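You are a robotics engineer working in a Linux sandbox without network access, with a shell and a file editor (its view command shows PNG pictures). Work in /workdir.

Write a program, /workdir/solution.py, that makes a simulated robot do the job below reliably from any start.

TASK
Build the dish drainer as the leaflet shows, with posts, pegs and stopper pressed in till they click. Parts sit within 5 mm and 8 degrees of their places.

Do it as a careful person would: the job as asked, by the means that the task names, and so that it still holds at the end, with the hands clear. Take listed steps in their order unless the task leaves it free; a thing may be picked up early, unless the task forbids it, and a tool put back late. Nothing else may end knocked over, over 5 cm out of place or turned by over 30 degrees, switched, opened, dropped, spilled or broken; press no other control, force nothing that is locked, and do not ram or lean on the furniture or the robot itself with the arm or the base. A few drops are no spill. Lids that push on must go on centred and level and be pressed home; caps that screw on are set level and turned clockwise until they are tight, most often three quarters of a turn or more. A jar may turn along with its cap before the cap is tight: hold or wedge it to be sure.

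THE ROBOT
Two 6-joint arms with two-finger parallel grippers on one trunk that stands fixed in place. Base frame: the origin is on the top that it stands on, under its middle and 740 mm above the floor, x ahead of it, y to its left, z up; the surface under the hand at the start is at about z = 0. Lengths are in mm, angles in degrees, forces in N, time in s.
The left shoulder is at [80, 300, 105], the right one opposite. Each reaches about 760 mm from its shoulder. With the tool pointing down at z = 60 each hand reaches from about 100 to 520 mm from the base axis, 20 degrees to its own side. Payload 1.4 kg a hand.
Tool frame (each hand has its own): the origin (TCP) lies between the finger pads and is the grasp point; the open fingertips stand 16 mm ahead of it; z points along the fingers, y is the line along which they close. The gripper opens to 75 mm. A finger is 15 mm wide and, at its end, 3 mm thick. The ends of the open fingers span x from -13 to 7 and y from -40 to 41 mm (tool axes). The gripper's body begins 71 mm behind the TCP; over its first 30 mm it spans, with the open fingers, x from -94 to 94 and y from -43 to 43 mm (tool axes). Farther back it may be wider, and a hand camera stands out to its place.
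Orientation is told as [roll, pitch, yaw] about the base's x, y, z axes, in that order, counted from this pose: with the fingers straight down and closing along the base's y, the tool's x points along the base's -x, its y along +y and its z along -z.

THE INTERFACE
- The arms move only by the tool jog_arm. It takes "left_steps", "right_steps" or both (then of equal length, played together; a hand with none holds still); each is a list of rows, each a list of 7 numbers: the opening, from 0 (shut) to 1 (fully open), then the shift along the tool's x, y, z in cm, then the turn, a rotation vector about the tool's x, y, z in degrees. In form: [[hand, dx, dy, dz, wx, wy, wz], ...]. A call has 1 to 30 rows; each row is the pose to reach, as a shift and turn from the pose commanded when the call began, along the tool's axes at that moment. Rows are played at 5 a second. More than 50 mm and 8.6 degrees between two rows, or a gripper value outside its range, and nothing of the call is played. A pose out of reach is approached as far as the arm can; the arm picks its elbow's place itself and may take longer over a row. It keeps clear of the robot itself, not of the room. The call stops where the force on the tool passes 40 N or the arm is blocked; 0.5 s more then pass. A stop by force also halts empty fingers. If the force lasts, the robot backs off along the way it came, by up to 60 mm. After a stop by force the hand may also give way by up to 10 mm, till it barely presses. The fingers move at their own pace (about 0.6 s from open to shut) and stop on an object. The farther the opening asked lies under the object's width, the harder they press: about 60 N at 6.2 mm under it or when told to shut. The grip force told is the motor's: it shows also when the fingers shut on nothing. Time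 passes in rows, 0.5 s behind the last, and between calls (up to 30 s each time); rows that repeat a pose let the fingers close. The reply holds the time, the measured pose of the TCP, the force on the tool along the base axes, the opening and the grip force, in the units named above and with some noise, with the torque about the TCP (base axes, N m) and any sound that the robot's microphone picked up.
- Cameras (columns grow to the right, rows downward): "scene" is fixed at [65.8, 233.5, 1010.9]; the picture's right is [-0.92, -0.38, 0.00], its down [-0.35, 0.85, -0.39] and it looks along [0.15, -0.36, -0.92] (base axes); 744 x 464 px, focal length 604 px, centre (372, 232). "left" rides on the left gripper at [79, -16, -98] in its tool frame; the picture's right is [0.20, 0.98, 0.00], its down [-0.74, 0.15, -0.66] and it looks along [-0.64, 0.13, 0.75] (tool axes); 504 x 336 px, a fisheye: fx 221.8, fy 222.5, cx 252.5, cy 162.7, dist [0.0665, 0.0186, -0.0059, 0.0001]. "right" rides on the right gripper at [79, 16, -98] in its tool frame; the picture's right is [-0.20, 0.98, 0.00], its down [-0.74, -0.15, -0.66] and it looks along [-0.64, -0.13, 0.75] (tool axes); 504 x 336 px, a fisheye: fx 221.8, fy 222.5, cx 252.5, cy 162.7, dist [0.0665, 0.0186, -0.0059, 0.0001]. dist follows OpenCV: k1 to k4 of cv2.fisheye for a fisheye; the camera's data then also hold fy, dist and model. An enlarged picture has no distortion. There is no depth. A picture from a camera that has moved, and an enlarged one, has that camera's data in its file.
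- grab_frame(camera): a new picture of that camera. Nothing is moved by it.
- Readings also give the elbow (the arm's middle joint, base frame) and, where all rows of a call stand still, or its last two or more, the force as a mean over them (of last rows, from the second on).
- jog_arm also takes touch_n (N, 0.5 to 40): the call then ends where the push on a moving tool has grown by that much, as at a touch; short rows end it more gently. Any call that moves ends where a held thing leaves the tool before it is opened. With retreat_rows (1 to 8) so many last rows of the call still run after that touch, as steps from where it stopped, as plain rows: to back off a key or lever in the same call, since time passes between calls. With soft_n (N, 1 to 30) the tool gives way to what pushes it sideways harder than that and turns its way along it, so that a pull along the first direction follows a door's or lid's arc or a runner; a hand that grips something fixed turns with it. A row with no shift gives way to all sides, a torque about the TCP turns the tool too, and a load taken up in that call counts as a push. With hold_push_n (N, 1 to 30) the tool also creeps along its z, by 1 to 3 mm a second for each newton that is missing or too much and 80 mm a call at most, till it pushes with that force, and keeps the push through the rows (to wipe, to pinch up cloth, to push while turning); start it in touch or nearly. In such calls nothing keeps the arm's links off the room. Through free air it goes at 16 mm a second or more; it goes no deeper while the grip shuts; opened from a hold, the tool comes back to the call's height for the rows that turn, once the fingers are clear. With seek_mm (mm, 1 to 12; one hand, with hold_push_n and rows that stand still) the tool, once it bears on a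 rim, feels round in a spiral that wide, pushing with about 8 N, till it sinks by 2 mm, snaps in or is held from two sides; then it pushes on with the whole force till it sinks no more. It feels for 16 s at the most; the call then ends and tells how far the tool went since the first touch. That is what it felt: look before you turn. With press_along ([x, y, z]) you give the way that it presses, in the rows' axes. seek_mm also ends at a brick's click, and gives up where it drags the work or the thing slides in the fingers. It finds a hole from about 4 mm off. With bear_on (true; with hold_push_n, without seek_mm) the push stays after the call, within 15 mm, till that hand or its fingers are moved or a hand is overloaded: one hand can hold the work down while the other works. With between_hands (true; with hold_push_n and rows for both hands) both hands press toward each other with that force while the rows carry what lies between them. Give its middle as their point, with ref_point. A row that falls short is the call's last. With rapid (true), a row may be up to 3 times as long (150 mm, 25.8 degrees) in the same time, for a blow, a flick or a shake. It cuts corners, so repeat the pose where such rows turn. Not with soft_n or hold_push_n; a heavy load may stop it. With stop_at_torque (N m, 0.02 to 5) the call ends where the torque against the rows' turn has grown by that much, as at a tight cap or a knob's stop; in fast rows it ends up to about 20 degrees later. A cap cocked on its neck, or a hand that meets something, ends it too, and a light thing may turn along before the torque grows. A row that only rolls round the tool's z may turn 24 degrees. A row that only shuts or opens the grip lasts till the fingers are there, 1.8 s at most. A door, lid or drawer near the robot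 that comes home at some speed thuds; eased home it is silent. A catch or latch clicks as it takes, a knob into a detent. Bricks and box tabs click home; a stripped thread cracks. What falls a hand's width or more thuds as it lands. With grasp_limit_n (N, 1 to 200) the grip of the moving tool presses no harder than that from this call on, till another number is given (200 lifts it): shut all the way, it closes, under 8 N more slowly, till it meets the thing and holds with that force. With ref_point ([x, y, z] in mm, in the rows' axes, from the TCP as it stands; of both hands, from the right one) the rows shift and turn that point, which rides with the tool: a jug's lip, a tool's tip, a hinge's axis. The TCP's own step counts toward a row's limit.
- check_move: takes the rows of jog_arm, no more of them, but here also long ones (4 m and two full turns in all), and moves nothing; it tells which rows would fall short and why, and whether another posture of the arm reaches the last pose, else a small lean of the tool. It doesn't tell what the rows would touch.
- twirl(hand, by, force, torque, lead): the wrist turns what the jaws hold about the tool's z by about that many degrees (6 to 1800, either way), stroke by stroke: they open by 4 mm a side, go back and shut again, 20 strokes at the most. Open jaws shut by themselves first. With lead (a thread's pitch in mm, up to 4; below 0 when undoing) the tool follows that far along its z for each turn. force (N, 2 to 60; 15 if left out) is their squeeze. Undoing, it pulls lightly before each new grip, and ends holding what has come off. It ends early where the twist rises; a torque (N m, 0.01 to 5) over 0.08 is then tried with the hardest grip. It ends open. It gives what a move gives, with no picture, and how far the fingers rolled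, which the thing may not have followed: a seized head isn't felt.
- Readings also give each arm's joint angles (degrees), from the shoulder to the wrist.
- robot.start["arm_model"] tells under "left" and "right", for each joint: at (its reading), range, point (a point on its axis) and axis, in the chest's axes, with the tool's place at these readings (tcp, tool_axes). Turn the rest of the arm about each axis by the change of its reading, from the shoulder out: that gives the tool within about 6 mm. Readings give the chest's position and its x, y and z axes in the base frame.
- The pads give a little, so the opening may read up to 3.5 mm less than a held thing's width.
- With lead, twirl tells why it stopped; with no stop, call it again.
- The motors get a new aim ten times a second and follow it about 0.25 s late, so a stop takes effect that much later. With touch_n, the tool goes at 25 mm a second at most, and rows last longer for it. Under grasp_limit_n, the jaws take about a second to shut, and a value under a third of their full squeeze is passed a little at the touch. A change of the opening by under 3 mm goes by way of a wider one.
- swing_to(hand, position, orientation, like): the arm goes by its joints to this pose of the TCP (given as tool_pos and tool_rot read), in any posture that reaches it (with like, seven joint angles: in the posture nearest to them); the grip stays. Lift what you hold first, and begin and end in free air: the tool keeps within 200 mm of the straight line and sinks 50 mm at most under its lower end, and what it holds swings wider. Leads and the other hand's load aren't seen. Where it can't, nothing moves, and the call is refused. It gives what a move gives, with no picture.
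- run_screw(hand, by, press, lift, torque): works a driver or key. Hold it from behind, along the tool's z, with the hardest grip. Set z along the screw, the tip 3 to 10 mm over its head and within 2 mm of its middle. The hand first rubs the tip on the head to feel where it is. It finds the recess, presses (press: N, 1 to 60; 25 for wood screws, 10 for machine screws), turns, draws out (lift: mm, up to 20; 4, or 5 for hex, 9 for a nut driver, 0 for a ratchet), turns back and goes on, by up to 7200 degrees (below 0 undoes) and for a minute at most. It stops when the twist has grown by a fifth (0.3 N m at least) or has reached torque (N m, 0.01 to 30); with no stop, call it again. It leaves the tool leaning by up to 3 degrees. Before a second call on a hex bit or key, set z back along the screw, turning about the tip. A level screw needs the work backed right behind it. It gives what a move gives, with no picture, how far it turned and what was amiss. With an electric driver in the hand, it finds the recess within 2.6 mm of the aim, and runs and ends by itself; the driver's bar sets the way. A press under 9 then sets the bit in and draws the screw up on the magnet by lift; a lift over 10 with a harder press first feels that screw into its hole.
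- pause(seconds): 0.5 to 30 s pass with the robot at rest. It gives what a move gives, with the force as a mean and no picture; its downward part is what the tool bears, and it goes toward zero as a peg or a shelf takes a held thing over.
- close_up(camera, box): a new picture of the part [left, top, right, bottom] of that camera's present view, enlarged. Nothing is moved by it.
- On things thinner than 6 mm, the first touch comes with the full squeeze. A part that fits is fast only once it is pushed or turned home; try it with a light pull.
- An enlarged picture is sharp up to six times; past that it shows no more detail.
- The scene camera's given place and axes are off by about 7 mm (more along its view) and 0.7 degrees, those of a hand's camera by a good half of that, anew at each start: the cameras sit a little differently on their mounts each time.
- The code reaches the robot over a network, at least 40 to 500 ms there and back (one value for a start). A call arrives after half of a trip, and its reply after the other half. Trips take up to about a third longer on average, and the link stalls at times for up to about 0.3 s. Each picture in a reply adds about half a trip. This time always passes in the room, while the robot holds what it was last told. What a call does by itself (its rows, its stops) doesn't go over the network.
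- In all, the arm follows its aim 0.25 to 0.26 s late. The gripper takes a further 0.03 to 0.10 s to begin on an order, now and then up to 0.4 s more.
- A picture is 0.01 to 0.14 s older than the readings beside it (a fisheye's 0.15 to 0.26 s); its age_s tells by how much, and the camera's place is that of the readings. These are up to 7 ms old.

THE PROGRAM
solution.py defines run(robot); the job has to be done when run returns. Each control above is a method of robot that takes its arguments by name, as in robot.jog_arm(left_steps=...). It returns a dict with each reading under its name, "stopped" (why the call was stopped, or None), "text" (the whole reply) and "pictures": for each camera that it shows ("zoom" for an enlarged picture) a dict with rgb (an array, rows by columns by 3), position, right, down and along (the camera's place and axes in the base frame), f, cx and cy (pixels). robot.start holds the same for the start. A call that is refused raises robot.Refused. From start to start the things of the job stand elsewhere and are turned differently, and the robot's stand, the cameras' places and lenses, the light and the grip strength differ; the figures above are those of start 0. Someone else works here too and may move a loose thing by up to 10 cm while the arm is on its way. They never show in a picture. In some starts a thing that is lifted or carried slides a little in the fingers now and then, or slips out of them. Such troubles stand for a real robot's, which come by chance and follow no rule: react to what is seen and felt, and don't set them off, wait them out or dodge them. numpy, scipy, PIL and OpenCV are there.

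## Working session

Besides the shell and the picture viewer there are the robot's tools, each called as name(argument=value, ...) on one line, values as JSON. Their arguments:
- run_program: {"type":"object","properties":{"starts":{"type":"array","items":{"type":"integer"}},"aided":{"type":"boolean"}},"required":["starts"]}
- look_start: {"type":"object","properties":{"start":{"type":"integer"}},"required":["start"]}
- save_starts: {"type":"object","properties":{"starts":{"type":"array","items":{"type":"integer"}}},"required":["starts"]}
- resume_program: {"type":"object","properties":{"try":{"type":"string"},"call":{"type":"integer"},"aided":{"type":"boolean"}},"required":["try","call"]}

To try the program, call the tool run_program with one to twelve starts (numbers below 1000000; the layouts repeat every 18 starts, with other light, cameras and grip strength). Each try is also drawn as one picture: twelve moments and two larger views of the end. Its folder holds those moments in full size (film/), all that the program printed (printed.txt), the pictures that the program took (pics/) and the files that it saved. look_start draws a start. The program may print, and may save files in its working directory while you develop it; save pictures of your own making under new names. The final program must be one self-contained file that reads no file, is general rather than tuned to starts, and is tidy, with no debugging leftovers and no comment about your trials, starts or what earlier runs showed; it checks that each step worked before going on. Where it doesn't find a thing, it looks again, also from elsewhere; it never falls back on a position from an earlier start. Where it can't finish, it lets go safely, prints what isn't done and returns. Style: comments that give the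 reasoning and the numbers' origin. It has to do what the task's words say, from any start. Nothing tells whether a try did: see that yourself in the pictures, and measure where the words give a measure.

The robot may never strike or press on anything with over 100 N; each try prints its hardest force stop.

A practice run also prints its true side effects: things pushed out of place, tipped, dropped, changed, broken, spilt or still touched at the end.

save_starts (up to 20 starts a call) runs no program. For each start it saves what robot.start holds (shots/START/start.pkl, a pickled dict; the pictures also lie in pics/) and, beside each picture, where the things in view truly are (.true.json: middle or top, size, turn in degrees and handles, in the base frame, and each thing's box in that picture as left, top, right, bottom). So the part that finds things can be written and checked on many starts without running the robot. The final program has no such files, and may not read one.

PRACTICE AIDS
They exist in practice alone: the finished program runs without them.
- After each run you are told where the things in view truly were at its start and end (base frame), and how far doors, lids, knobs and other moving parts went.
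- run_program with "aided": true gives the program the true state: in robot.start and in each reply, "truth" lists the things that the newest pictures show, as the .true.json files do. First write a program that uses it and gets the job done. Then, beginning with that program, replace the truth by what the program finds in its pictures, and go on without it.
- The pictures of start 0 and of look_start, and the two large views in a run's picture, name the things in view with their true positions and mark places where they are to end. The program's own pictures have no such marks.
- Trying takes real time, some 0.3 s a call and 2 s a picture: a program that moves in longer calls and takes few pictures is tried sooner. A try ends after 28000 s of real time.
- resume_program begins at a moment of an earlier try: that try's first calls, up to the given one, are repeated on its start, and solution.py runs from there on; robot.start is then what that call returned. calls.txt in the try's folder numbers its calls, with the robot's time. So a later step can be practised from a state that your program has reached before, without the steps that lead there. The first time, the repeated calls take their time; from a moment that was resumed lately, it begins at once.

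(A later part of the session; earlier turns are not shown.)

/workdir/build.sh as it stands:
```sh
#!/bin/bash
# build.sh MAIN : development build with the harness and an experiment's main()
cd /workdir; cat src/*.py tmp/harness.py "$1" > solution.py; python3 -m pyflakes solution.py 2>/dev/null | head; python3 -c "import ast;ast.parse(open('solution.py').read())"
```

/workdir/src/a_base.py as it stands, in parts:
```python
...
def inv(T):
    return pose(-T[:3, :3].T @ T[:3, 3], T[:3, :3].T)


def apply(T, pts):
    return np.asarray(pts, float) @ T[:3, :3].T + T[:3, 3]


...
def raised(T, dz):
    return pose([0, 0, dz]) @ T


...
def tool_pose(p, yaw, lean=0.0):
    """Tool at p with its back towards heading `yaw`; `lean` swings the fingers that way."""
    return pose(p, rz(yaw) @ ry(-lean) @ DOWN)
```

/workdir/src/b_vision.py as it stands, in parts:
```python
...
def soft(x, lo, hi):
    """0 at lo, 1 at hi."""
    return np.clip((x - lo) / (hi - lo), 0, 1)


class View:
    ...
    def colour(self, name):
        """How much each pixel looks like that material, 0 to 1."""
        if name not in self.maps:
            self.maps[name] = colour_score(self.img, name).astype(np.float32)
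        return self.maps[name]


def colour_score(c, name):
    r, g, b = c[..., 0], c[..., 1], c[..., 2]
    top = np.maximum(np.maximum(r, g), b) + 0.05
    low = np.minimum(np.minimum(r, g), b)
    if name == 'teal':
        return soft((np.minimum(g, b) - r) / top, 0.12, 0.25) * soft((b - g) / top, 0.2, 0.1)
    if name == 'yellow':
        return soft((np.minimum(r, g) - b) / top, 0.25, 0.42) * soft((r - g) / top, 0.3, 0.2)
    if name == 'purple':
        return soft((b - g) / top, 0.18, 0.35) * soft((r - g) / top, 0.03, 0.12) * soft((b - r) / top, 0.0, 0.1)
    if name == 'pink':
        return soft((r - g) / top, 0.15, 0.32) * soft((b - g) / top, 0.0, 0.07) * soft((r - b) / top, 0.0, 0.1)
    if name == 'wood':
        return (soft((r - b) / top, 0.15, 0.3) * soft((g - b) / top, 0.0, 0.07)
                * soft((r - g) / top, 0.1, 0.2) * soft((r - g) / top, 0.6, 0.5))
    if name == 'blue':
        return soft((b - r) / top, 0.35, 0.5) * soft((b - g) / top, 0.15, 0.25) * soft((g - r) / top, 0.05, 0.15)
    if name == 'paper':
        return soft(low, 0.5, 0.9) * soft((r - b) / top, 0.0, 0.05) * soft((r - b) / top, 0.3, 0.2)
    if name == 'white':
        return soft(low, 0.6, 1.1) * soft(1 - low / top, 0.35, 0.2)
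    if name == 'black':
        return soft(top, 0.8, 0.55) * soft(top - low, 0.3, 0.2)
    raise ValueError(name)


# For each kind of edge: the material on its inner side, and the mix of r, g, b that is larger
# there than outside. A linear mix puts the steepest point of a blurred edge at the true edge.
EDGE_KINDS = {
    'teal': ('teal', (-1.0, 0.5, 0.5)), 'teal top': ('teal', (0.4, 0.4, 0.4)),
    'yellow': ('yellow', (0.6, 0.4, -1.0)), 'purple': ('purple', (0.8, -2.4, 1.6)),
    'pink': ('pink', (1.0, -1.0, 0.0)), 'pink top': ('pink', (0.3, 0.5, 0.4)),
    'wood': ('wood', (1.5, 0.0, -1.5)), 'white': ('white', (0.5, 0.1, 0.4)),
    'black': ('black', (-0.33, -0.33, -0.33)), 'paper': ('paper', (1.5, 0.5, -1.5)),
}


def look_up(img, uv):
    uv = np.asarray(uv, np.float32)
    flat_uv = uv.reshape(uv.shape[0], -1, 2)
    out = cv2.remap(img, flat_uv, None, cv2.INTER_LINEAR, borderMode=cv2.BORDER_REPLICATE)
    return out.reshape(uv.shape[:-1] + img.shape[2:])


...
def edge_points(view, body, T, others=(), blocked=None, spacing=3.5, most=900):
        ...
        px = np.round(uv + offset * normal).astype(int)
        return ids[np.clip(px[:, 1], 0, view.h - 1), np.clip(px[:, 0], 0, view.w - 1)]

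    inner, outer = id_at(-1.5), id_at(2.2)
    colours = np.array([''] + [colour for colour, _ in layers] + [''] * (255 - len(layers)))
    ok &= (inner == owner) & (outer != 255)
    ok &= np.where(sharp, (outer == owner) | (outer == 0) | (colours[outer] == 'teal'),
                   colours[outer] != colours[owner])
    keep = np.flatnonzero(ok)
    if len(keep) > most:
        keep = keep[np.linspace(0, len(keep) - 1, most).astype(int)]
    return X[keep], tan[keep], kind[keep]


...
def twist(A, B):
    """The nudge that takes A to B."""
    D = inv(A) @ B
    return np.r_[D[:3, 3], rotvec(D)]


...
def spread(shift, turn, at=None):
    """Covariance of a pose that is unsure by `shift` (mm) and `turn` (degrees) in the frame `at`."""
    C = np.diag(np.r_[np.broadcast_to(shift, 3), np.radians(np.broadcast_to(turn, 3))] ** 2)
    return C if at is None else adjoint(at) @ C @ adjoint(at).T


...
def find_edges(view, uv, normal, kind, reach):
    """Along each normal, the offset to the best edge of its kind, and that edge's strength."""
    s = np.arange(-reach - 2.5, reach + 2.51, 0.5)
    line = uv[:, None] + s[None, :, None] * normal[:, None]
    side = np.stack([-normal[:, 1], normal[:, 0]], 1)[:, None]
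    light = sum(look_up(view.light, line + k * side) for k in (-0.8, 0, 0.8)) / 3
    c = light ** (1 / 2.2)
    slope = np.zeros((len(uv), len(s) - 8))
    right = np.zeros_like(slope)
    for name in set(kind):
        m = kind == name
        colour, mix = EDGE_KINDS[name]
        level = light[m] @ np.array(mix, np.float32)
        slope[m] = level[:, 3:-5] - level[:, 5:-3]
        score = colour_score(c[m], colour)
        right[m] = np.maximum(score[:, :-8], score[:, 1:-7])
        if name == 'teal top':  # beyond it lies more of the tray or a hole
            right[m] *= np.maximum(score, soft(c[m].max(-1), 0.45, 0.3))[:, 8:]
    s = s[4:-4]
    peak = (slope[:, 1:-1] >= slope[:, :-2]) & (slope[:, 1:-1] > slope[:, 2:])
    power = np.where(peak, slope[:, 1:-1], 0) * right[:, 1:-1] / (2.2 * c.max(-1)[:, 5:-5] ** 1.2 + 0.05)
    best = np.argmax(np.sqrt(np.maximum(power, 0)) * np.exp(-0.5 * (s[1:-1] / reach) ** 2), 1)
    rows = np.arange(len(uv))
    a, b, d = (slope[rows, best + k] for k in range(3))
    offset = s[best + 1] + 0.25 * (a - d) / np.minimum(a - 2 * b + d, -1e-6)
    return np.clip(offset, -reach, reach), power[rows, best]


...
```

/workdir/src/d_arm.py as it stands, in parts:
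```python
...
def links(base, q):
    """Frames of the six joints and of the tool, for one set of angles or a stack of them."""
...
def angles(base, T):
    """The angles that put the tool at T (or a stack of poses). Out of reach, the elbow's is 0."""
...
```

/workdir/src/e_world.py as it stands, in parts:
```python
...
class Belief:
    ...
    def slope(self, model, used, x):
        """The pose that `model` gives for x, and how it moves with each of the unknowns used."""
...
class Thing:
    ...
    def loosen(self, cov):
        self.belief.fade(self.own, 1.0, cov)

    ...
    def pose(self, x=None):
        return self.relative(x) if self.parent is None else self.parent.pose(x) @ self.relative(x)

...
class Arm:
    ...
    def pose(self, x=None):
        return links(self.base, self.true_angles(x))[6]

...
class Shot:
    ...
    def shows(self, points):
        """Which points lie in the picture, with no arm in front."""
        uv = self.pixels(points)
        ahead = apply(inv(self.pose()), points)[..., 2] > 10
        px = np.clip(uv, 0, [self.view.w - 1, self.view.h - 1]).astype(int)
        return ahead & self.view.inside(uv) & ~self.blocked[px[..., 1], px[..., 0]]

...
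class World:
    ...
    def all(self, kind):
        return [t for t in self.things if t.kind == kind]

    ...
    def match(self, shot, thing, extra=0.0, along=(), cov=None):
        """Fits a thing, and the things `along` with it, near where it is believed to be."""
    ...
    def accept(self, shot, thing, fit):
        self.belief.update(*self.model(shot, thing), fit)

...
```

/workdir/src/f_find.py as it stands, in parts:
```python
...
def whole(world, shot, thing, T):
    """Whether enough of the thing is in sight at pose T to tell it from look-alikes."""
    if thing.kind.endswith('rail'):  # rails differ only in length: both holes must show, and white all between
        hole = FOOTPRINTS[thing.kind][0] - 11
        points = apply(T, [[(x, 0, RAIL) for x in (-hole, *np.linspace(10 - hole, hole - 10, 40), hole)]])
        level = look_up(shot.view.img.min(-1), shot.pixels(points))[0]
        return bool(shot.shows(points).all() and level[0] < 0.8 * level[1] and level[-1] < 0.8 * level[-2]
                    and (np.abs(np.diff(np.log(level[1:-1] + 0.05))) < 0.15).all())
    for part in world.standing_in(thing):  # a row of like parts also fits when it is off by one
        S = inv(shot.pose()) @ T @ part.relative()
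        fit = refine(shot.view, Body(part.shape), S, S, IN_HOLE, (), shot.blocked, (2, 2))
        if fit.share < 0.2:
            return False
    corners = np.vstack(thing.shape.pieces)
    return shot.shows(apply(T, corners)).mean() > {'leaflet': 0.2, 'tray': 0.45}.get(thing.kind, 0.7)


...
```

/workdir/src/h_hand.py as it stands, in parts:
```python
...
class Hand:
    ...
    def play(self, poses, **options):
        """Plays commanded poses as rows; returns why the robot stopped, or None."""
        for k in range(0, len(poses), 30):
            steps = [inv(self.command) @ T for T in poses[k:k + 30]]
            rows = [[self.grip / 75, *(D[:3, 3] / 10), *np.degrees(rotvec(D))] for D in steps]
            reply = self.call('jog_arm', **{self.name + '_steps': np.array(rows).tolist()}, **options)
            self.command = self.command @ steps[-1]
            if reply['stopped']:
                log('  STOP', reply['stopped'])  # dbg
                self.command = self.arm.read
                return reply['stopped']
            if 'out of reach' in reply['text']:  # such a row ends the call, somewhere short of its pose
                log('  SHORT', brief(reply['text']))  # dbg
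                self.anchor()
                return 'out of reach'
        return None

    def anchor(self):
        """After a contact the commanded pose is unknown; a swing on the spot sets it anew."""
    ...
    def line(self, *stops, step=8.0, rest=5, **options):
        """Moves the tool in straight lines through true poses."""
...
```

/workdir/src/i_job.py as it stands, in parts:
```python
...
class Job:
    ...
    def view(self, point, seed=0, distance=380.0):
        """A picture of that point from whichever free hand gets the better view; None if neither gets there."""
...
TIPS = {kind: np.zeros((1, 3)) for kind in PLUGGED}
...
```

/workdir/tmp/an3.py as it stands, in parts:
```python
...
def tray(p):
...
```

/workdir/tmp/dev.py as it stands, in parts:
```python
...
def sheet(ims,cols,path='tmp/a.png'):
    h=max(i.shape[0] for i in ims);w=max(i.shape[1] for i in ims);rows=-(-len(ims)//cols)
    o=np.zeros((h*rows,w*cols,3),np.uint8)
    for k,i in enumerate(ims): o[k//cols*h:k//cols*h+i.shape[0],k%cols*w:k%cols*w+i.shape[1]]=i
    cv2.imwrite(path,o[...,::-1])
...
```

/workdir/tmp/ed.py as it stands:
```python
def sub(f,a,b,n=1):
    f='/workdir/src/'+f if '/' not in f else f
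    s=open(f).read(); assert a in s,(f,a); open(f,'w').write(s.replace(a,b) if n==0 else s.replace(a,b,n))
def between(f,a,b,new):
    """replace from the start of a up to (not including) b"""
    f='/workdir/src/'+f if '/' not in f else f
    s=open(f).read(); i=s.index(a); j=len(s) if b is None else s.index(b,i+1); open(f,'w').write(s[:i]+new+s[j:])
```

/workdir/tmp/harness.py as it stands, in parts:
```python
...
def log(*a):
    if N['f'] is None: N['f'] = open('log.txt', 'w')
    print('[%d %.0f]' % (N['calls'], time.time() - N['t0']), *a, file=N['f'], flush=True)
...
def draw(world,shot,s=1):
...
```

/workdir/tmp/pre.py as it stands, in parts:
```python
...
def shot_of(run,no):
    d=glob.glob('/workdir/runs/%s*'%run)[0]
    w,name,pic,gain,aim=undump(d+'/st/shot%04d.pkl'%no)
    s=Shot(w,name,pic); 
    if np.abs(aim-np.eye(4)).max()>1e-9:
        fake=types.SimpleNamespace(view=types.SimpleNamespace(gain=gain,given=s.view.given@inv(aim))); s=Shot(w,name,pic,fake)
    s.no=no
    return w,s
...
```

View /workdir/tmp/a.png

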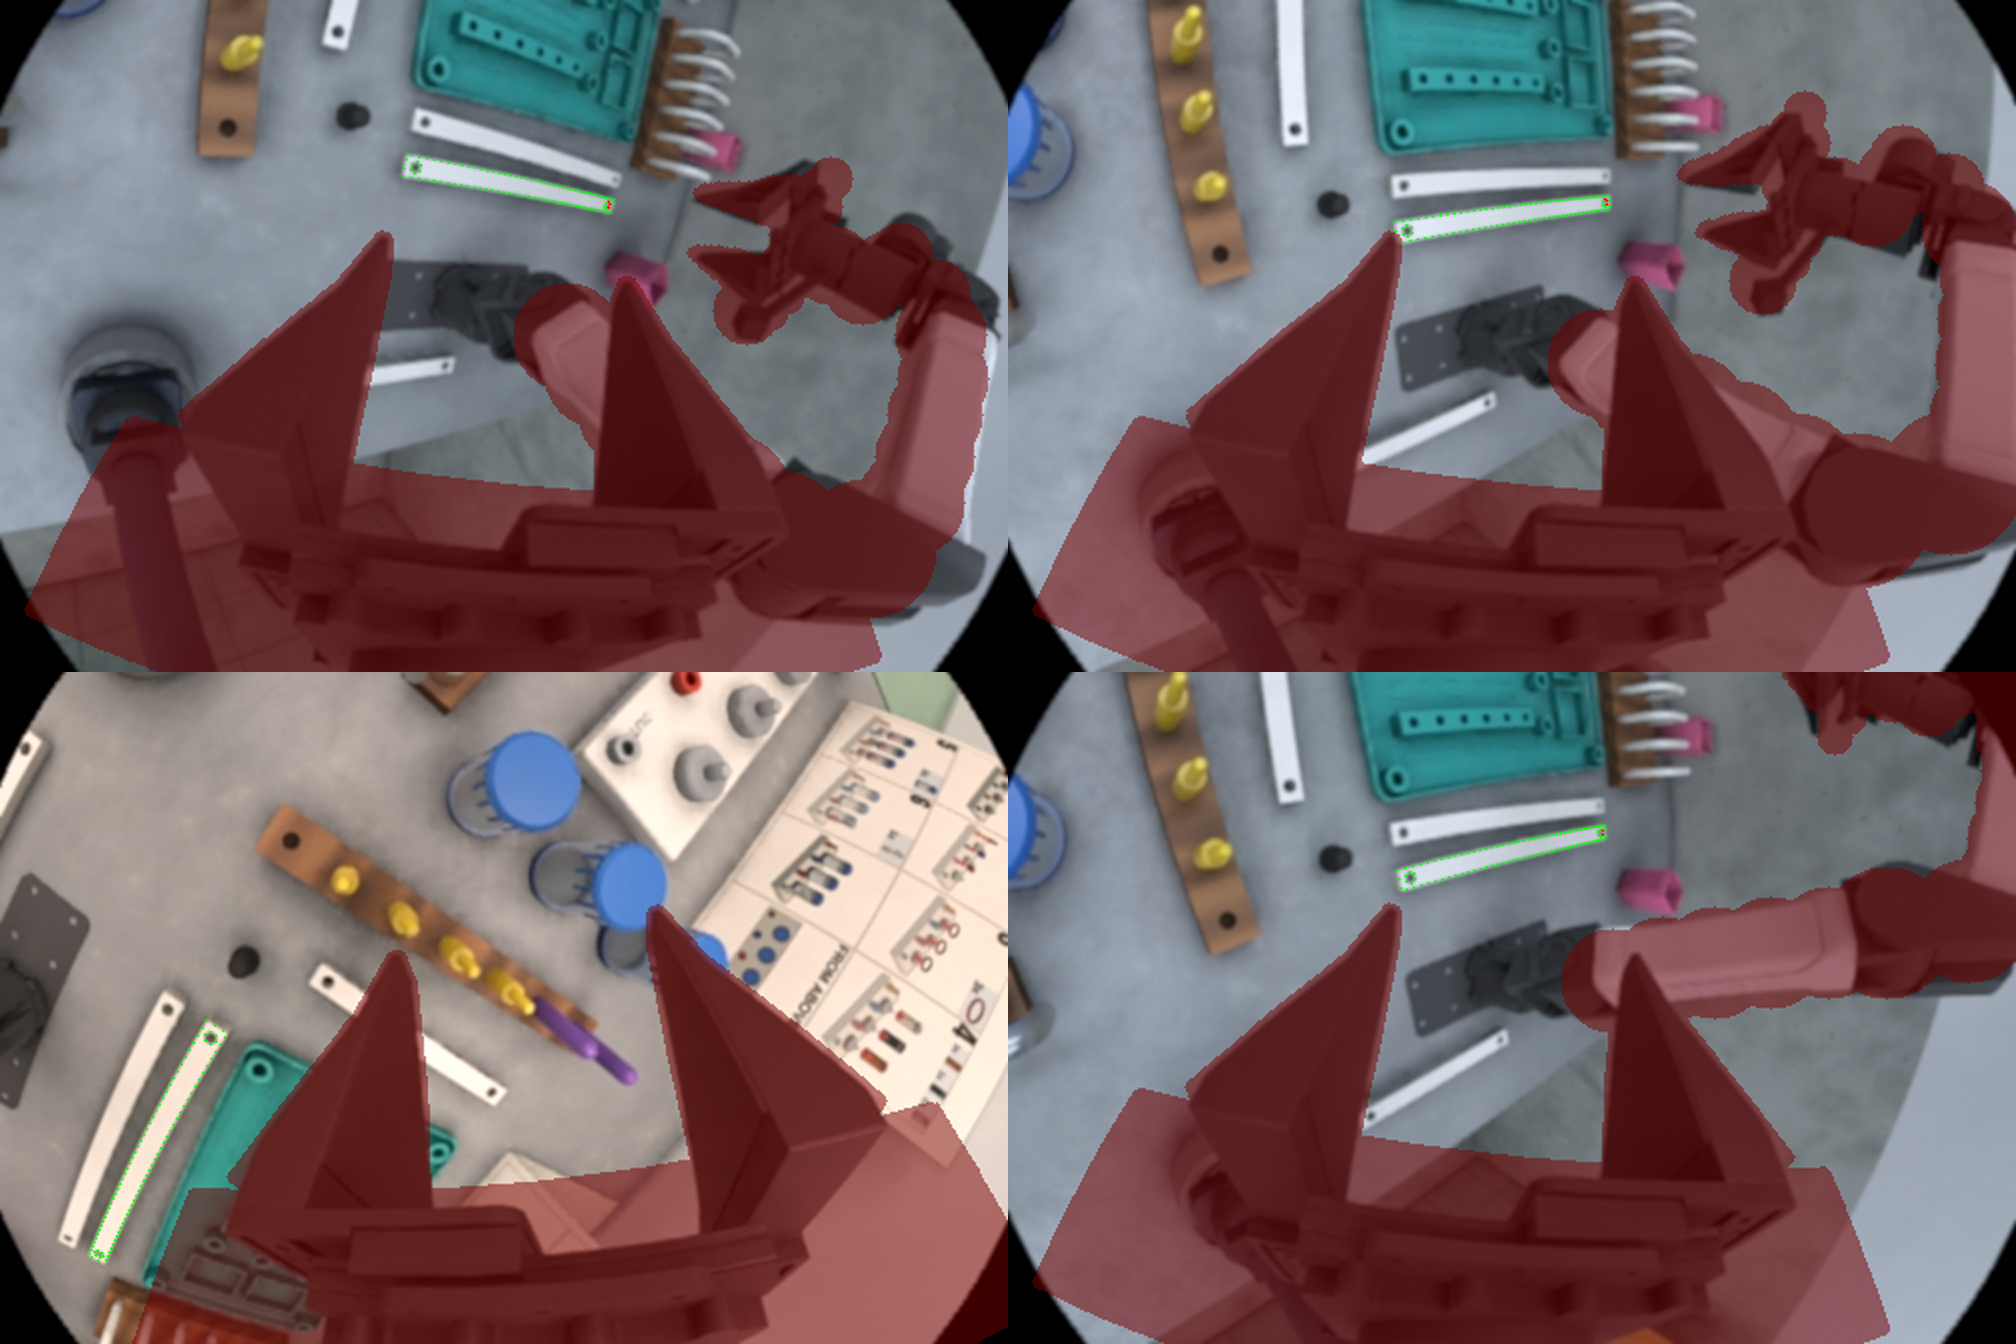

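```bash
cd /workdir; cat > tmp/m4.py <<'E'
KEEP=False
def main(robot):
    job=Job(robot); hand=job.hands['right']; arm=hand.arm; rng=np.random.default_rng(0)
    T0=tool_pose((410,-260,165),0,15); hand.line(raised(arm.pose(),30),T0,step=20); hand.anchor()
    band=np.radians([0.12, 0.2, 0.25, 0.4, 0.38, 0.55])
    def go(qs,rest):
        hand.play([links(arm.base,q)[6] for q in qs]+[links(arm.base,qs[-1])[6]]*rest)
    out=[]
    for rep in range(7):
        for mode in 'ABCDE':
            T=pose(np.r_[rng.uniform(-2,2,2),0])@T0; goal=angles(arm.base,T)
            up=angles(arm.base,raised(T,10)); d=goal-up; way=np.sign(d)
            if mode in 'CDE':
                side=np.radians([0.5,0,0,0,0.9,1.2]); up=up-side; d=goal-up; way=np.sign(d)
            else:
                way[[0,4,5]]=np.sign(goal-arm.q)[[0,4,5]]
            lag=way*band
            if mode in 'AC': s=[1,1,0.5,0]; rest=5
            if mode in 'BD': s=[1,1,0.6,0.35,0.18,0.08,0.03,0]; rest=3
            if mode=='E': s=[1,1,0.85,0.7,0.56,0.43,0.31,0.2,0.12,0.06,0.02,0]; rest=3
            go([goal-d*k+lag*(k<1) for k in s],rest)
            e=arm.q-goal; tip=(links(arm.base,arm.q)[6]@[0,0,60,1]-T@[0,0,60,1])[:3]
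            go([goal+lag+(angles(arm.base,raised(T,-k))-goal) for k in (1.5,3,4)],3)
            e2=arm.q-angles(arm.base,raised(T,-4)); tip2=(links(arm.base,arm.q)[6]@[0,0,60,1]-raised(T,-4)@[0,0,60,1])[:3]
            log(mode,way,np.degrees(e),tip,'|',np.degrees(e2),tip2); out.append((mode,np.degrees(e),tip,tip2))
    for mode in 'ABCDE':
        E=np.array([np.r_[o[1],o[2],o[3],o[3]-o[2]] for o in out if o[0]==mode]); print(mode,'mean',E.mean(0),'\n   sd',E.std(0))
E
./build.sh tmp/m4.py
```

```text
(no output)
```

run_program(starts=[9], aided=true)

```text
start 9: the program ran to its end; ended at 3 s after 4 calls; force stops 0; side effects: none; picture: runs/013_start9/film.png
truly, at the start (base frame, mm): drip tray middle [410.0, -209.0, 11.0], turned -87.0 degrees; plate hoop middle [276.0, -496.0, 47.0], turned 11.0 degrees; plate hoop middle [311.0, -490.0, 47.0], turned 11.0 degrees; plate hoop middle [347.0, -483.0, 47.0], turned 11.0 degrees; plate hoop middle [382.0, -476.0, 47.0], turned 11.0 degrees; plate hoop middle [418.0, -470.0, 47.0], turned 11.0 degrees; plate hoop middle [453.0, -463.0, 47.0], turned 11.0 degrees; cutlery cup middle [169.0, -406.0, 40.0], turned 24.0 degrees; cutlery cup middle [169.0, -512.0, 40.0], turned -59.0 degrees; long rail middle [206.0, -155.0, 7.0], turned -95.0 degrees; short rail middle [396.0, -13.0, 7.0], turned 0.0 degrees; long rail middle [256.0, -101.0, 7.0], turned 91.0 degrees; short rail middle [396.0, 34.0, 7.0], turned 0.0 degrees; corner post middle [262.0, 88.0, 50.0], turned 90.0 degrees; corner post middle [306.0, 88.0, 50.0], turned 90.0 degrees; corner post middle [350.0, 87.0, 50.0], turned 90.0 degrees
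truly, at the end (base frame, mm): drip tray middle [410.0, -209.0, 11.0], turned -87.0 degrees; plate hoop middle [276.0, -496.0, 47.0], turned 11.0 degrees; plate hoop middle [311.0, -490.0, 47.0], turned 11.0 degrees; plate hoop middle [347.0, -483.0, 47.0], turned 11.0 degrees; plate hoop middle [382.0, -476.0, 47.0], turned 11.0 degrees; plate hoop middle [418.0, -470.0, 47.0], turned 11.0 degrees; plate hoop middle [453.0, -463.0, 47.0], turned 11.0 degrees; cutlery cup middle [169.0, -406.0, 40.0], turned 24.0 degrees; cutlery cup middle [169.0, -512.0, 40.0], turned -59.0 degrees; long rail middle [206.0, -155.0, 7.0], turned -95.0 degrees; short rail middle [396.0, -13.0, 7.0], turned 0.0 degrees; long rail middle [256.0, -101.0, 7.0], turned 91.0 degrees; short rail middle [396.0, 34.0, 7.0], turned 0.0 degrees; corner post middle [262.0, 88.0, 50.0], turned 90.0 degrees; corner post middle [306.0, 88.0, 50.0], turned 90.0 degrees; corner post middle [350.0, 87.0, 50.0], turned 90.0 degrees
 **{self.name + '_steps': np.array(rows).tolist()}, **options)
  File "solution.py", line 1468, in call
    self.reply = getattr(self.robot, control)(**args)
                 ~~~~~~~~~~~~~~~~~~~~~~~~~~~~^^^^^^^^
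  File "solution.py", line 1859, in g
    N['calls'] += 1; t = time.time(); r = f(**a)
                                          ~^^^^^
           ~~~~~~~~~~~~^^
Refused: row 1 steps farther than a row can; nothing moved
```

```bash
cd /workdir; cat runs/013_start9/log.txt | head -5 | cut -c1-300; sed -i 's/tool_pose((410,-260,165),0,15); hand.line(raised(arm.pose(),30),T0,step=20); hand.anchor()/tool_pose((400,-260,140),0,20); hand.line(T0,step=20); hand.anchor(); T0=arm.read/' tmp/m4.py; ./build.sh tmp/m4.py
```

```text
[1 1]   SHORT right hand out of reach, approached as far as the arm can: row 2 (row 2: joint 4 at its end (1 is at the shoulder); short by 6.0 mm and 0.0 degrees)
[4 2] Traceback (most recent call last):
  File "solution.py", line 1894, in run
    try: main(spy)
         ~~~~^^^^^
```

run_program(starts=[9], aided=true)

```text
start 9: the program ran to its end; ended at 128 s after 56 calls; force stops 0; side effects: none; picture: runs/014_start9/film.png
truly, at the start (base frame, mm): drip tray middle [410.0, -209.0, 11.0], turned -87.0 degrees; plate hoop middle [276.0, -496.0, 47.0], turned 11.0 degrees; plate hoop middle [311.0, -490.0, 47.0], turned 11.0 degrees; plate hoop middle [347.0, -483.0, 47.0], turned 11.0 degrees; plate hoop middle [382.0, -476.0, 47.0], turned 11.0 degrees; plate hoop middle [418.0, -470.0, 47.0], turned 11.0 degrees; plate hoop middle [453.0, -463.0, 47.0], turned 11.0 degrees; cutlery cup middle [169.0, -406.0, 40.0], turned 24.0 degrees; cutlery cup middle [169.0, -512.0, 40.0], turned -59.0 degrees; long rail middle [206.0, -155.0, 7.0], turned -95.0 degrees; short rail middle [396.0, -13.0, 7.0], turned 0.0 degrees; long rail middle [256.0, -101.0, 7.0], turned 91.0 degrees; short rail middle [396.0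, 34.0, 7.0], turned 0.0 degrees; corner post middle [262.0, 88.0, 50.0], turned 90.0 degrees; corner post middle [306.0, 88.0, 50.0], turned 90.0 degrees; corner post middle [350.0, 87.0, 50.0], turned 90.0 degrees
truly, at the end (base frame, mm): drip tray middle [410.0, -209.0, 11.0], turned -87.0 degrees; plate hoop middle [276.0, -496.0, 47.0], turned 11.0 degrees; plate hoop middle [311.0, -490.0, 47.0], turned 11.0 degrees; plate hoop middle [347.0, -483.0, 47.0], turned 11.0 degrees; plate hoop middle [382.0, -476.0, 47.0], turned 11.0 degrees; plate hoop middle [418.0, -470.0, 47.0], turned 11.0 degrees; plate hoop middle [453.0, -463.0, 47.0], turned 11.0 degrees; cutlery cup middle [169.0, -406.0, 40.0], turned 24.0 degrees; cutlery cup middle [169.0, -512.0, 40.0], turned -59.0 degrees; long rail middle [206.0, -155.0, 7.0], turned -95.0 degrees; short rail middle [396.0, -13.0, 7.0], turned 0.0 degrees; long rail middle [256.0, -101.0, 7.0], turned 91.0 degrees; short rail middle [396.0, 34.0, 7.0], turned 0.0 degrees; corner post middle [262.0, 88.0, 50.0], turned 90.0 degrees; corner post middle [306.0, 88.0, 50.0], turned 90.0 degrees; corner post middle [350.0, 87.0, 50.0], turned 90.0 degrees
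 **{self.name + '_steps': np.array(rows).tolist()}, **options)
  File "solution.py", line 1468, in call
    self.reply = getattr(self.robot, control)(**args)
                 ~~~~~~~~~~~~~~~~~~~~~~~~~~~~^^^^^^^^
  File "solution.py", line 1859, in g
    N['calls'] += 1; t = time.time(); r = f(**a)
                                          ~^^^^^
           ~~~~~~~~~~~~^^
Refused: row 1 steps farther than a row can; nothing moved
```

```bash
cd /workdir; cat runs/014_start9/log.txt | cut -c1-260 | head -50
```

```text
[1 2]    lag [ 0.19  0.35 -0.49 -0.05  0.16  0.11] [ 1. -1.  1. -1.  1.  1.] band [0.17 0.11 0.13 0.41 0.42 0.68] bias [ 0.08  0.16 -0.22 -0.02  0.07  0.05]
[4 7] A [-1. -1.  1. -1. -1. -1.] [-0.14 -0.09  0.13  0.06  0.01  0.06] [-0.85 -0.95 -0.24] | [-0.08 -0.02  0.03  0.09 -0.    0.03] [-0.55 -0.51 -0.14]
[6 11] B [-1. -1.  1. -1. -1. -1.] [-0.07 -0.06  0.2   0.16 -0.02  0.04] [-1.76 -0.5  -0.91] | [ 0.01 -0.12  0.3  -0.07  0.03  0.1 ] [-1.06 -0.1  -0.84]
[8 15] C [ 1. -1.  1. -1.  1.  1.] [ 0.02 -0.05  0.04  0.1  -0.11 -0.26] [-0.75  0.26 -0.04] | [-0.06 -0.15  0.13  0.2  -0.14 -0.33] [-1.65 -0.24 -0.07]
[10 20] D [ 1. -1.  1. -1.  1.  1.] [0.21 0.02 0.02 0.27 0.07 0.02] [-1.62  0.85 -0.51] | [ 0.14 -0.04 -0.01  0.26  0.05 -0.05] [-1.32  0.45  0.03]
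[12 25] E [ 1. -1.  1. -1.  1.  1.] [ 0.07 -0.18  0.11  0.07 -0.04 -0.12] [-0.87  0.43  0.4 ] | [ 0.06 -0.18  0.21  0.07 -0.06 -0.13] [-1.37  0.33 -0.14]
[14 29] A [-1. -1.  1. -1. -1. -1.] [ 0.03 -0.2   0.23 -0.01  0.11  0.03] [-0.96 -0.32 -0.  ] | [ 0.04 -0.23  0.23  0.01  0.11  0.03] [-1.06 -0.32  0.1 ]
[16 34] B [-1. -1.  1. -1. -1. -1.] [-0.18  0.1  -0.1   0.17 -0.25 -0.07] [-0.43 -0.26 -0.27] | [-0.24  0.03  0.06  0.19 -0.24 -0.02] [-1.22 -0.7  -0.71]
[18 38] C [ 1. -1.  1. -1.  1.  1.] [ 0.01 -0.02 -0.04  0.15 -0.11  0.01] [-0.62  0.4   0.16] | [ 0.03  0.02  0.16 -0.07  0.1   0.04] [-0.42 -0.21 -0.94]
[20 43] D [ 1. -1.  1. -1.  1.  1.] [ 0.09  0.05 -0.06  0.12  0.12  0.09] [-0.35  0.13 -0.14] | [0.13 0.02 0.13 0.07 0.12 0.13] [-1.05  0.33 -0.87]
[22 48] E [ 1. -1.  1. -1.  1.  1.] [-0.08 -0.32  0.38  0.04 -0.01  0.02] [-1.9  -0.73 -0.24] | [-0.18 -0.26  0.35 -0.2  -0.08  0.02] [-0.5  -0.86 -0.16]
[24 52] A [-1. -1.  1. -1.  1. -1.] [-0.29 -0.   -0.19  0.39  0.01 -0.17] [-0.91 -2.14  0.63] | [-0.25 -0.01 -0.    0.21 -0.01 -0.22] [-0.91 -1.8  -0.17]
[26 57] B [ 1. -1.  1. -1.  1.  1.] [-0.07 -0.03 -0.2   0.42 -0.11 -0.24] [-1.18 -0.32  0.83] | [ 0.05 -0.02 -0.17  0.38 -0.07 -0.13] [-1.18  0.38  0.63]
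[28 61] C [ 1. -1.  1. -1.  1.  1.] [-0.   -0.35  0.55 -0.21 -0.07 -0.19] [-1.56 -0.06 -0.7 ] | [ 0.   -0.24  0.24 -0.1  -0.06 -0.19] [-0.56  0.04  0.24]
[30 65] D [ 1. -1.  1. -1.  1.  1.] [ 0.13 -0.28  0.22  0.08  0.14  0.12] [-1.39  0.17  0.4 ] | [ 0.11 -0.23  0.08  0.17  0.14  0.1 ] [-1.19  0.07  0.8 ]
[32 71] E [ 1. -1.  1. -1.  1.  1.] [ 0.16 -0.09  0.06  0.14  0.08  0.25] [-1.04  0.76  0.06] | [ 0.06 -0.08  0.03  0.26  0.06  0.25] [-1.44  0.13  0.03]
[34 74] A [-1. -1.  1. -1. -1. -1.] [ 0.01 -0.03 -0.27  0.41 -0.    0.3 ] [-0.75  0.24  1.26] | [ 0.03 -0.06 -0.15  0.4  -0.04  0.22] [-1.35  0.38  0.73]
[36 79] B [ 1. -1.  1. -1.  1.  1.] [0.07 0.06 0.1  0.25 0.01 0.17] [-1.83  0.28 -1.14] | [ 0.02  0.12 -0.13  0.41 -0.01  0.13] [-1.53  0.08 -0.44]
[38 83] C [ 1. -1.  1. -1.  1.  1.] [ 0.05 -0.12 -0.29  0.51 -0.06 -0.13] [-1.2   0.33  1.76] | [ 0.06 -0.12 -0.11  0.54 -0.05 -0.02] [-2.2   0.29  0.79]
[40 88] D [ 1. -1.  1. -1.  1.  1.] [-0.01 -0.13 -0.03  0.25 -0.11 -0.01] [-1.14  0.25  0.66] | [-0.09 -0.12 -0.15  0.36 -0.11  0.01] [-1.04 -0.29  1.16]
[42 93] E [ 1. -1.  1. -1.  1.  1.] [-0.05 -0.15  0.25  0.09 -0.14 -0.33] [-1.63 -0.22 -0.57] | [ 0.13 -0.02 -0.22  0.43 -0.08 -0.15] [-1.23  0.88  0.83]
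[44 97] A [-1. -1.  1. -1.  1.  1.] [-0.2   0.09 -0.13  0.32 -0.13  0.01] [-0.98 -0.85 -0.21] | [-0.19  0.01 -0.04  0.33  0.    0.12] [-1.38 -1.29 -0.21]
[46 102] B [ 1. -1.  1. -1.  1. -1.] [ 0.06 -0.14  0.21  0.12 -0.04 -0.03] [-1.67  0.28 -0.47] | [-0.04 -0.08 -0.04  0.21 -0.06 -0.13] [-0.88 -0.22  0.46]
[48 106] C [ 1. -1.  1. -1.  1.  1.] [ 0.15 -0.37  0.55 -0.07  0.1   0.05] [-2.26  0.27 -0.74] | [ 0.08 -0.27  0.34 -0.07 -0.01 -0.02] [-1.27  0.37 -0.2 ]
[50 111] D [ 1. -1.  1. -1.  1.  1.] [ 0.17 -0.1   0.19  0.12  0.1   0.08] [-1.61  0.54 -0.57] | [ 0.18 -0.17  0.31 -0.02  0.11  0.08] [-1.41  0.54 -0.64]
[52 116] E [ 1. -1.  1. -1.  1.  1.] [ 0.03 -0.07 -0.14  0.41  0.02  0.13] [-1.43  0.03  0.73] | [-0.02 -0.11  0.21  0.2  -0.01  0.09] [-2.03 -0.27 -0.71]
[54 119] A [-1. -1.  1. -1. -1. -1.] [-0.23 -0.22  0.07  0.05  0.04  0.07] [-0.35 -1.57  0.84] | [ 0.34 -0.63  1.04 -0.4   0.05  0.14] [-3.05  1.71 -1.5 ]
[56 123] Traceback (most recent call last):
  File "solution.py", line 1894, in run
    try: main(spy)
         ~~~~^^^^^
  File "solution.py", line 1920, in main
    go([goal+lag+(angles(arm.base,raised(T,-k))-goal) for k in (1.5,3,4)],3)
    ~~^^^^^^^^^^^^^^^^^^^^^^^^^^^^^^^^^^^^^^^^^^^^^^^^^^^^^^^^^^^^^^^^^^^^^^
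  File "solution.py", line 1904, in go
    hand.play([links(arm.base,q)[6] for q in qs]+[links(arm.base,qs[-1])[6]]*rest)
    ~~~~~~~~~^^^^^^^^^^^^^^^^^^^^^^^^^^^^^^^^^^^^^^^^^^^^^^^^^^^^^^^^^^^^^^^^^^^^^
  File "solution.py", line 1480, in play
    reply = self.call('jog_arm', **{self.name + '_steps': np.array(rows).tolist()}, **options)
  File "solution.py", line 1468, in call
    self.reply = getattr(self.robot, control)(**args)
                 ~~~~~~~~~~~~~~~~~~~~~~~~~~~~^^^^^^^^
  File "solution.py", line 1859, in g
    N['calls'] += 1; t = time.time(); r = f(**a)
                                          ~^^^^^
           ~~~~~~~~~~~~^^
```

```bash
cd /workdir
cat tmp/ed.py; python3 - <<'E'
exec(open('/workdir/tmp/ed.py').read())
f='/workdir/src/b_vision.py'
between(f,"# For each kind of edge: the material on its inner side","def look_up",'''# For each kind of edge: the material on its inner side, and the mix of r, g, b that is larger
# there than outside. A linear mix puts the steepest point of a blurred edge at the true edge.
# Any other kind is the outline of that material: a change of colour, with none of it outside.
EDGE_KINDS = {
    'teal top': ('teal', (0.4, 0.4, 0.4)), 'pink top': ('pink', (0.3, 0.5, 0.4)),
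    'wood': ('wood', (1.5, 0.0, -1.5)), 'white': ('pale', (0.5, 0.1, 0.4)),
    'white on teal': ('grey', (2.0, -0.55, -0.5)), 'black': ('black', (-0.33, -0.33, -0.33)),
    'paper': ('paper', (1.5, 0.5, -1.5)), 'teal': ('teal', (-1.0, 0.5, 0.5)),
}


''')
sub(f,"""    if name == 'black':
        return""","""    if name == 'pale':  # white in the hand's shadow
        return soft(low, 0.45, 0.8) * soft(1 - low / top, 0.35, 0.2)
    if name == 'grey':  # white in deep shadow, tinged by the tray
        return soft(low, 0.2, 0.35) * soft(1 - low / top, 0.5, 0.35)
    if name == 'black':
        return""")
sub(f,"""    keep = np.flatnonzero(ok)
    if len(keep) > most:""","""    kind = np.where((kind == 'white') & (colours[outer] == 'teal'), 'white on teal', kind)
    keep = np.flatnonzero(ok)
    if len(keep) > most:""")
between(f,"""        colour, mix = EDGE_KINDS[name]
        level = light[m]""","        if name == 'teal top'","""        colour, mix = EDGE_KINDS.get(name, (name, None))
        drop = light[m][:, 3:-5] - light[m][:, 5:-3]
        score = colour_score(c[m], colour)
        right[m] = np.maximum(score[:, :-8], score[:, 1:-7])
        if mix is None:  # dark channels count for more, as they do in the picture's values
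            usual = c[m].mean(1, keepdims=True) + 0.15
            slope[m] = np.linalg.norm(drop * (usual.max(-1, keepdims=True) / usual) ** 1.2, axis=-1)
            right[m] *= 1 - np.minimum(score[:, 8:], score[:, 7:-1])
        else:
            slope[m] = drop @ np.array(mix, np.float32)
""")
sub(f,"""            colour, mix = EDGE_KINDS[name]
            level = view.img @ np.array(mix, np.float32)
            if name == colour and name not in ('white', 'black', 'paper'):
                level = 0.5 * view.colour(colour)
""","""            colour, mix = EDGE_KINDS.get(name, (name, None))
            level = 0.5 * view.colour(colour) if mix is None or name in ('teal', 'wood') else view.img @ np.float32(mix)
""")
f='/workdir/src/f_find.py'
sub(f,"""        return bool(shot.shows(points).all() and level[0] < 0.8 * level[1] and level[-1] < 0.8 * level[-2]
                    and (np.abs(np.diff(np.log(level[1:-1] + 0.05))) < 0.15).all())""","""        dips = sorted([level[0] / level[2], level[-1] / level[-3]])  # a far hole is blurred and paler
        return bool(shot.shows(points).all() and dips[0] < 0.8 and dips[1] < 0.9
                    and (np.abs(np.diff(np.log(level[1:-1] + 0.05))) < 0.15).all())""")
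f='/workdir/src/h_hand.py'
sub(f,"self.command = self.command @ steps[-1]","self.command = poses[k + len(steps) - 1]")
E
cat > tmp/v.py <<'E'
exec(open('/workdir/tmp/pre.py').read())
ims=[]
for no in (41,43,60,62,80,101,103,106,161):
    w,s=shot_of('011',no); arm=w.arms['right']
    part=arm.held or w.all('post')[0]
    for th in ([w.tray,part] if arm.held else [w.holder,part]):
        before=inv(s.pose())@th.pose()
        fit=w.match(s,th,spread((1,.5,1),(2,2,1))); th.loosen(spread((1,.5,1),(2,2,1)))
        w.accept(s,th,fit); print(no,th.kind,round(fit.share,2),fit.count,twist(before,fit.T)*[1,1,1,57,57,57])
    if arm.held:
        loc=inv(w.tray.pose())@part.pose(); print('   tips',apply(loc,TIPS['hoop']).round(1).tolist())
    ims.append(draw(w,s,4)[40:760,700:1340])
sheet(ims,3)
E
python3 tmp/v.py
```

```text
def sub(f,a,b,n=1):
    f='/workdir/src/'+f if '/' not in f else f
    s=open(f).read(); assert a in s,(f,a); open(f,'w').write(s.replace(a,b) if n==0 else s.replace(a,b,n))
def between(f,a,b,new):
    """replace from the start of a up to (not including) b"""
    f='/workdir/src/'+f if '/' not in f else f
    s=open(f).read(); i=s.index(a); j=len(s) if b is None else s.index(b,i+1); open(f,'w').write(s[:i]+new+s[j:])
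41 tray 0.83 642 [ 1.99 -0.05 -0.78 -0.12  0.04 -0.28]
41 hoop 0.9 85 [ 1.81  1.35  0.32 -1.   -1.22  0.46]
   tips [[16.9, 41.8, 36.1], [17.7, -38.2, 36.9]]
43 tray 0.8 660 [-1.53 -0.55  0.04 -0.01  0.07  0.2 ]
43 hoop 0.82 79 [ 1.95  3.62  0.73  2.12 -1.46  0.6 ]
   tips [[20.1, 42.3, 26.2], [20.7, -37.7, 23.9]]
60 tray 0.84 617 [ 0.62  0.28 -0.64 -0.07  0.01  0.  ]
60 hoop 0.87 90 [-0.5   1.45 -0.4   3.24  0.38 -0.01]
   tips [[-11.3, 40.7, 35.9], [-11.0, -39.1, 31.2]]
62 tray 0.8 596 [ 0.31 -0.14  0.07 -0.    0.01 -0.15]
62 hoop 0.86 91 [-0.5   1.42 -0.4   2.9   0.37  0.09]
   tips [[-11.3, 40.6, 27.4], [-11.3, -39.3, 23.7]]
80 tray 0.8 578 [ 1.69  0.75 -0.4   0.04  0.03 -0.17]
80 hoop 0.88 74 [ 0.35  1.46 -1.04  0.63 -0.03  0.04]
   tips [[-38.1, 41.0, 35.4], [-38.1, -39.0, 34.5]]
101 tray 0.8 504 [ 0.24  0.04 -0.34 -0.06 -0.   -0.07]
101 hoop 0.85 73 [ 0.1   0.39 -1.12 -0.15 -0.1   0.61]
   tips [[-64.1, 40.0, 35.4], [-63.5, -39.9, 35.5]]
103 tray 0.8 512 [ 0.11 -0.09 -0.32 -0.04  0.02 -0.  ]
103 hoop 0.87 76 [-0.02 -1.17 -1.38 -0.22  0.07 -0.03]
   tips [[-64.0, 38.4, 23.9], [-64.0, -41.6, 24.2]]
106 tray 0.81 517 [-1.06 -0.79 -0.43 -0.01 -0.21  0.29]
106 hoop 0.85 72 [ 0.04 -0.27 -1.   -0.56  0.01  0.07]
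   tips [[-64.2, 38.9, 21.2], [-65.0, -41.1, 20.7]]
161 holder 0.95 105 [-1.45  0.4   1.72  0.57  0.59 -0.16]
161 post 0.79 33 [-0.23 -0.07 -0.46 -0.27  0.24  0.01]
```

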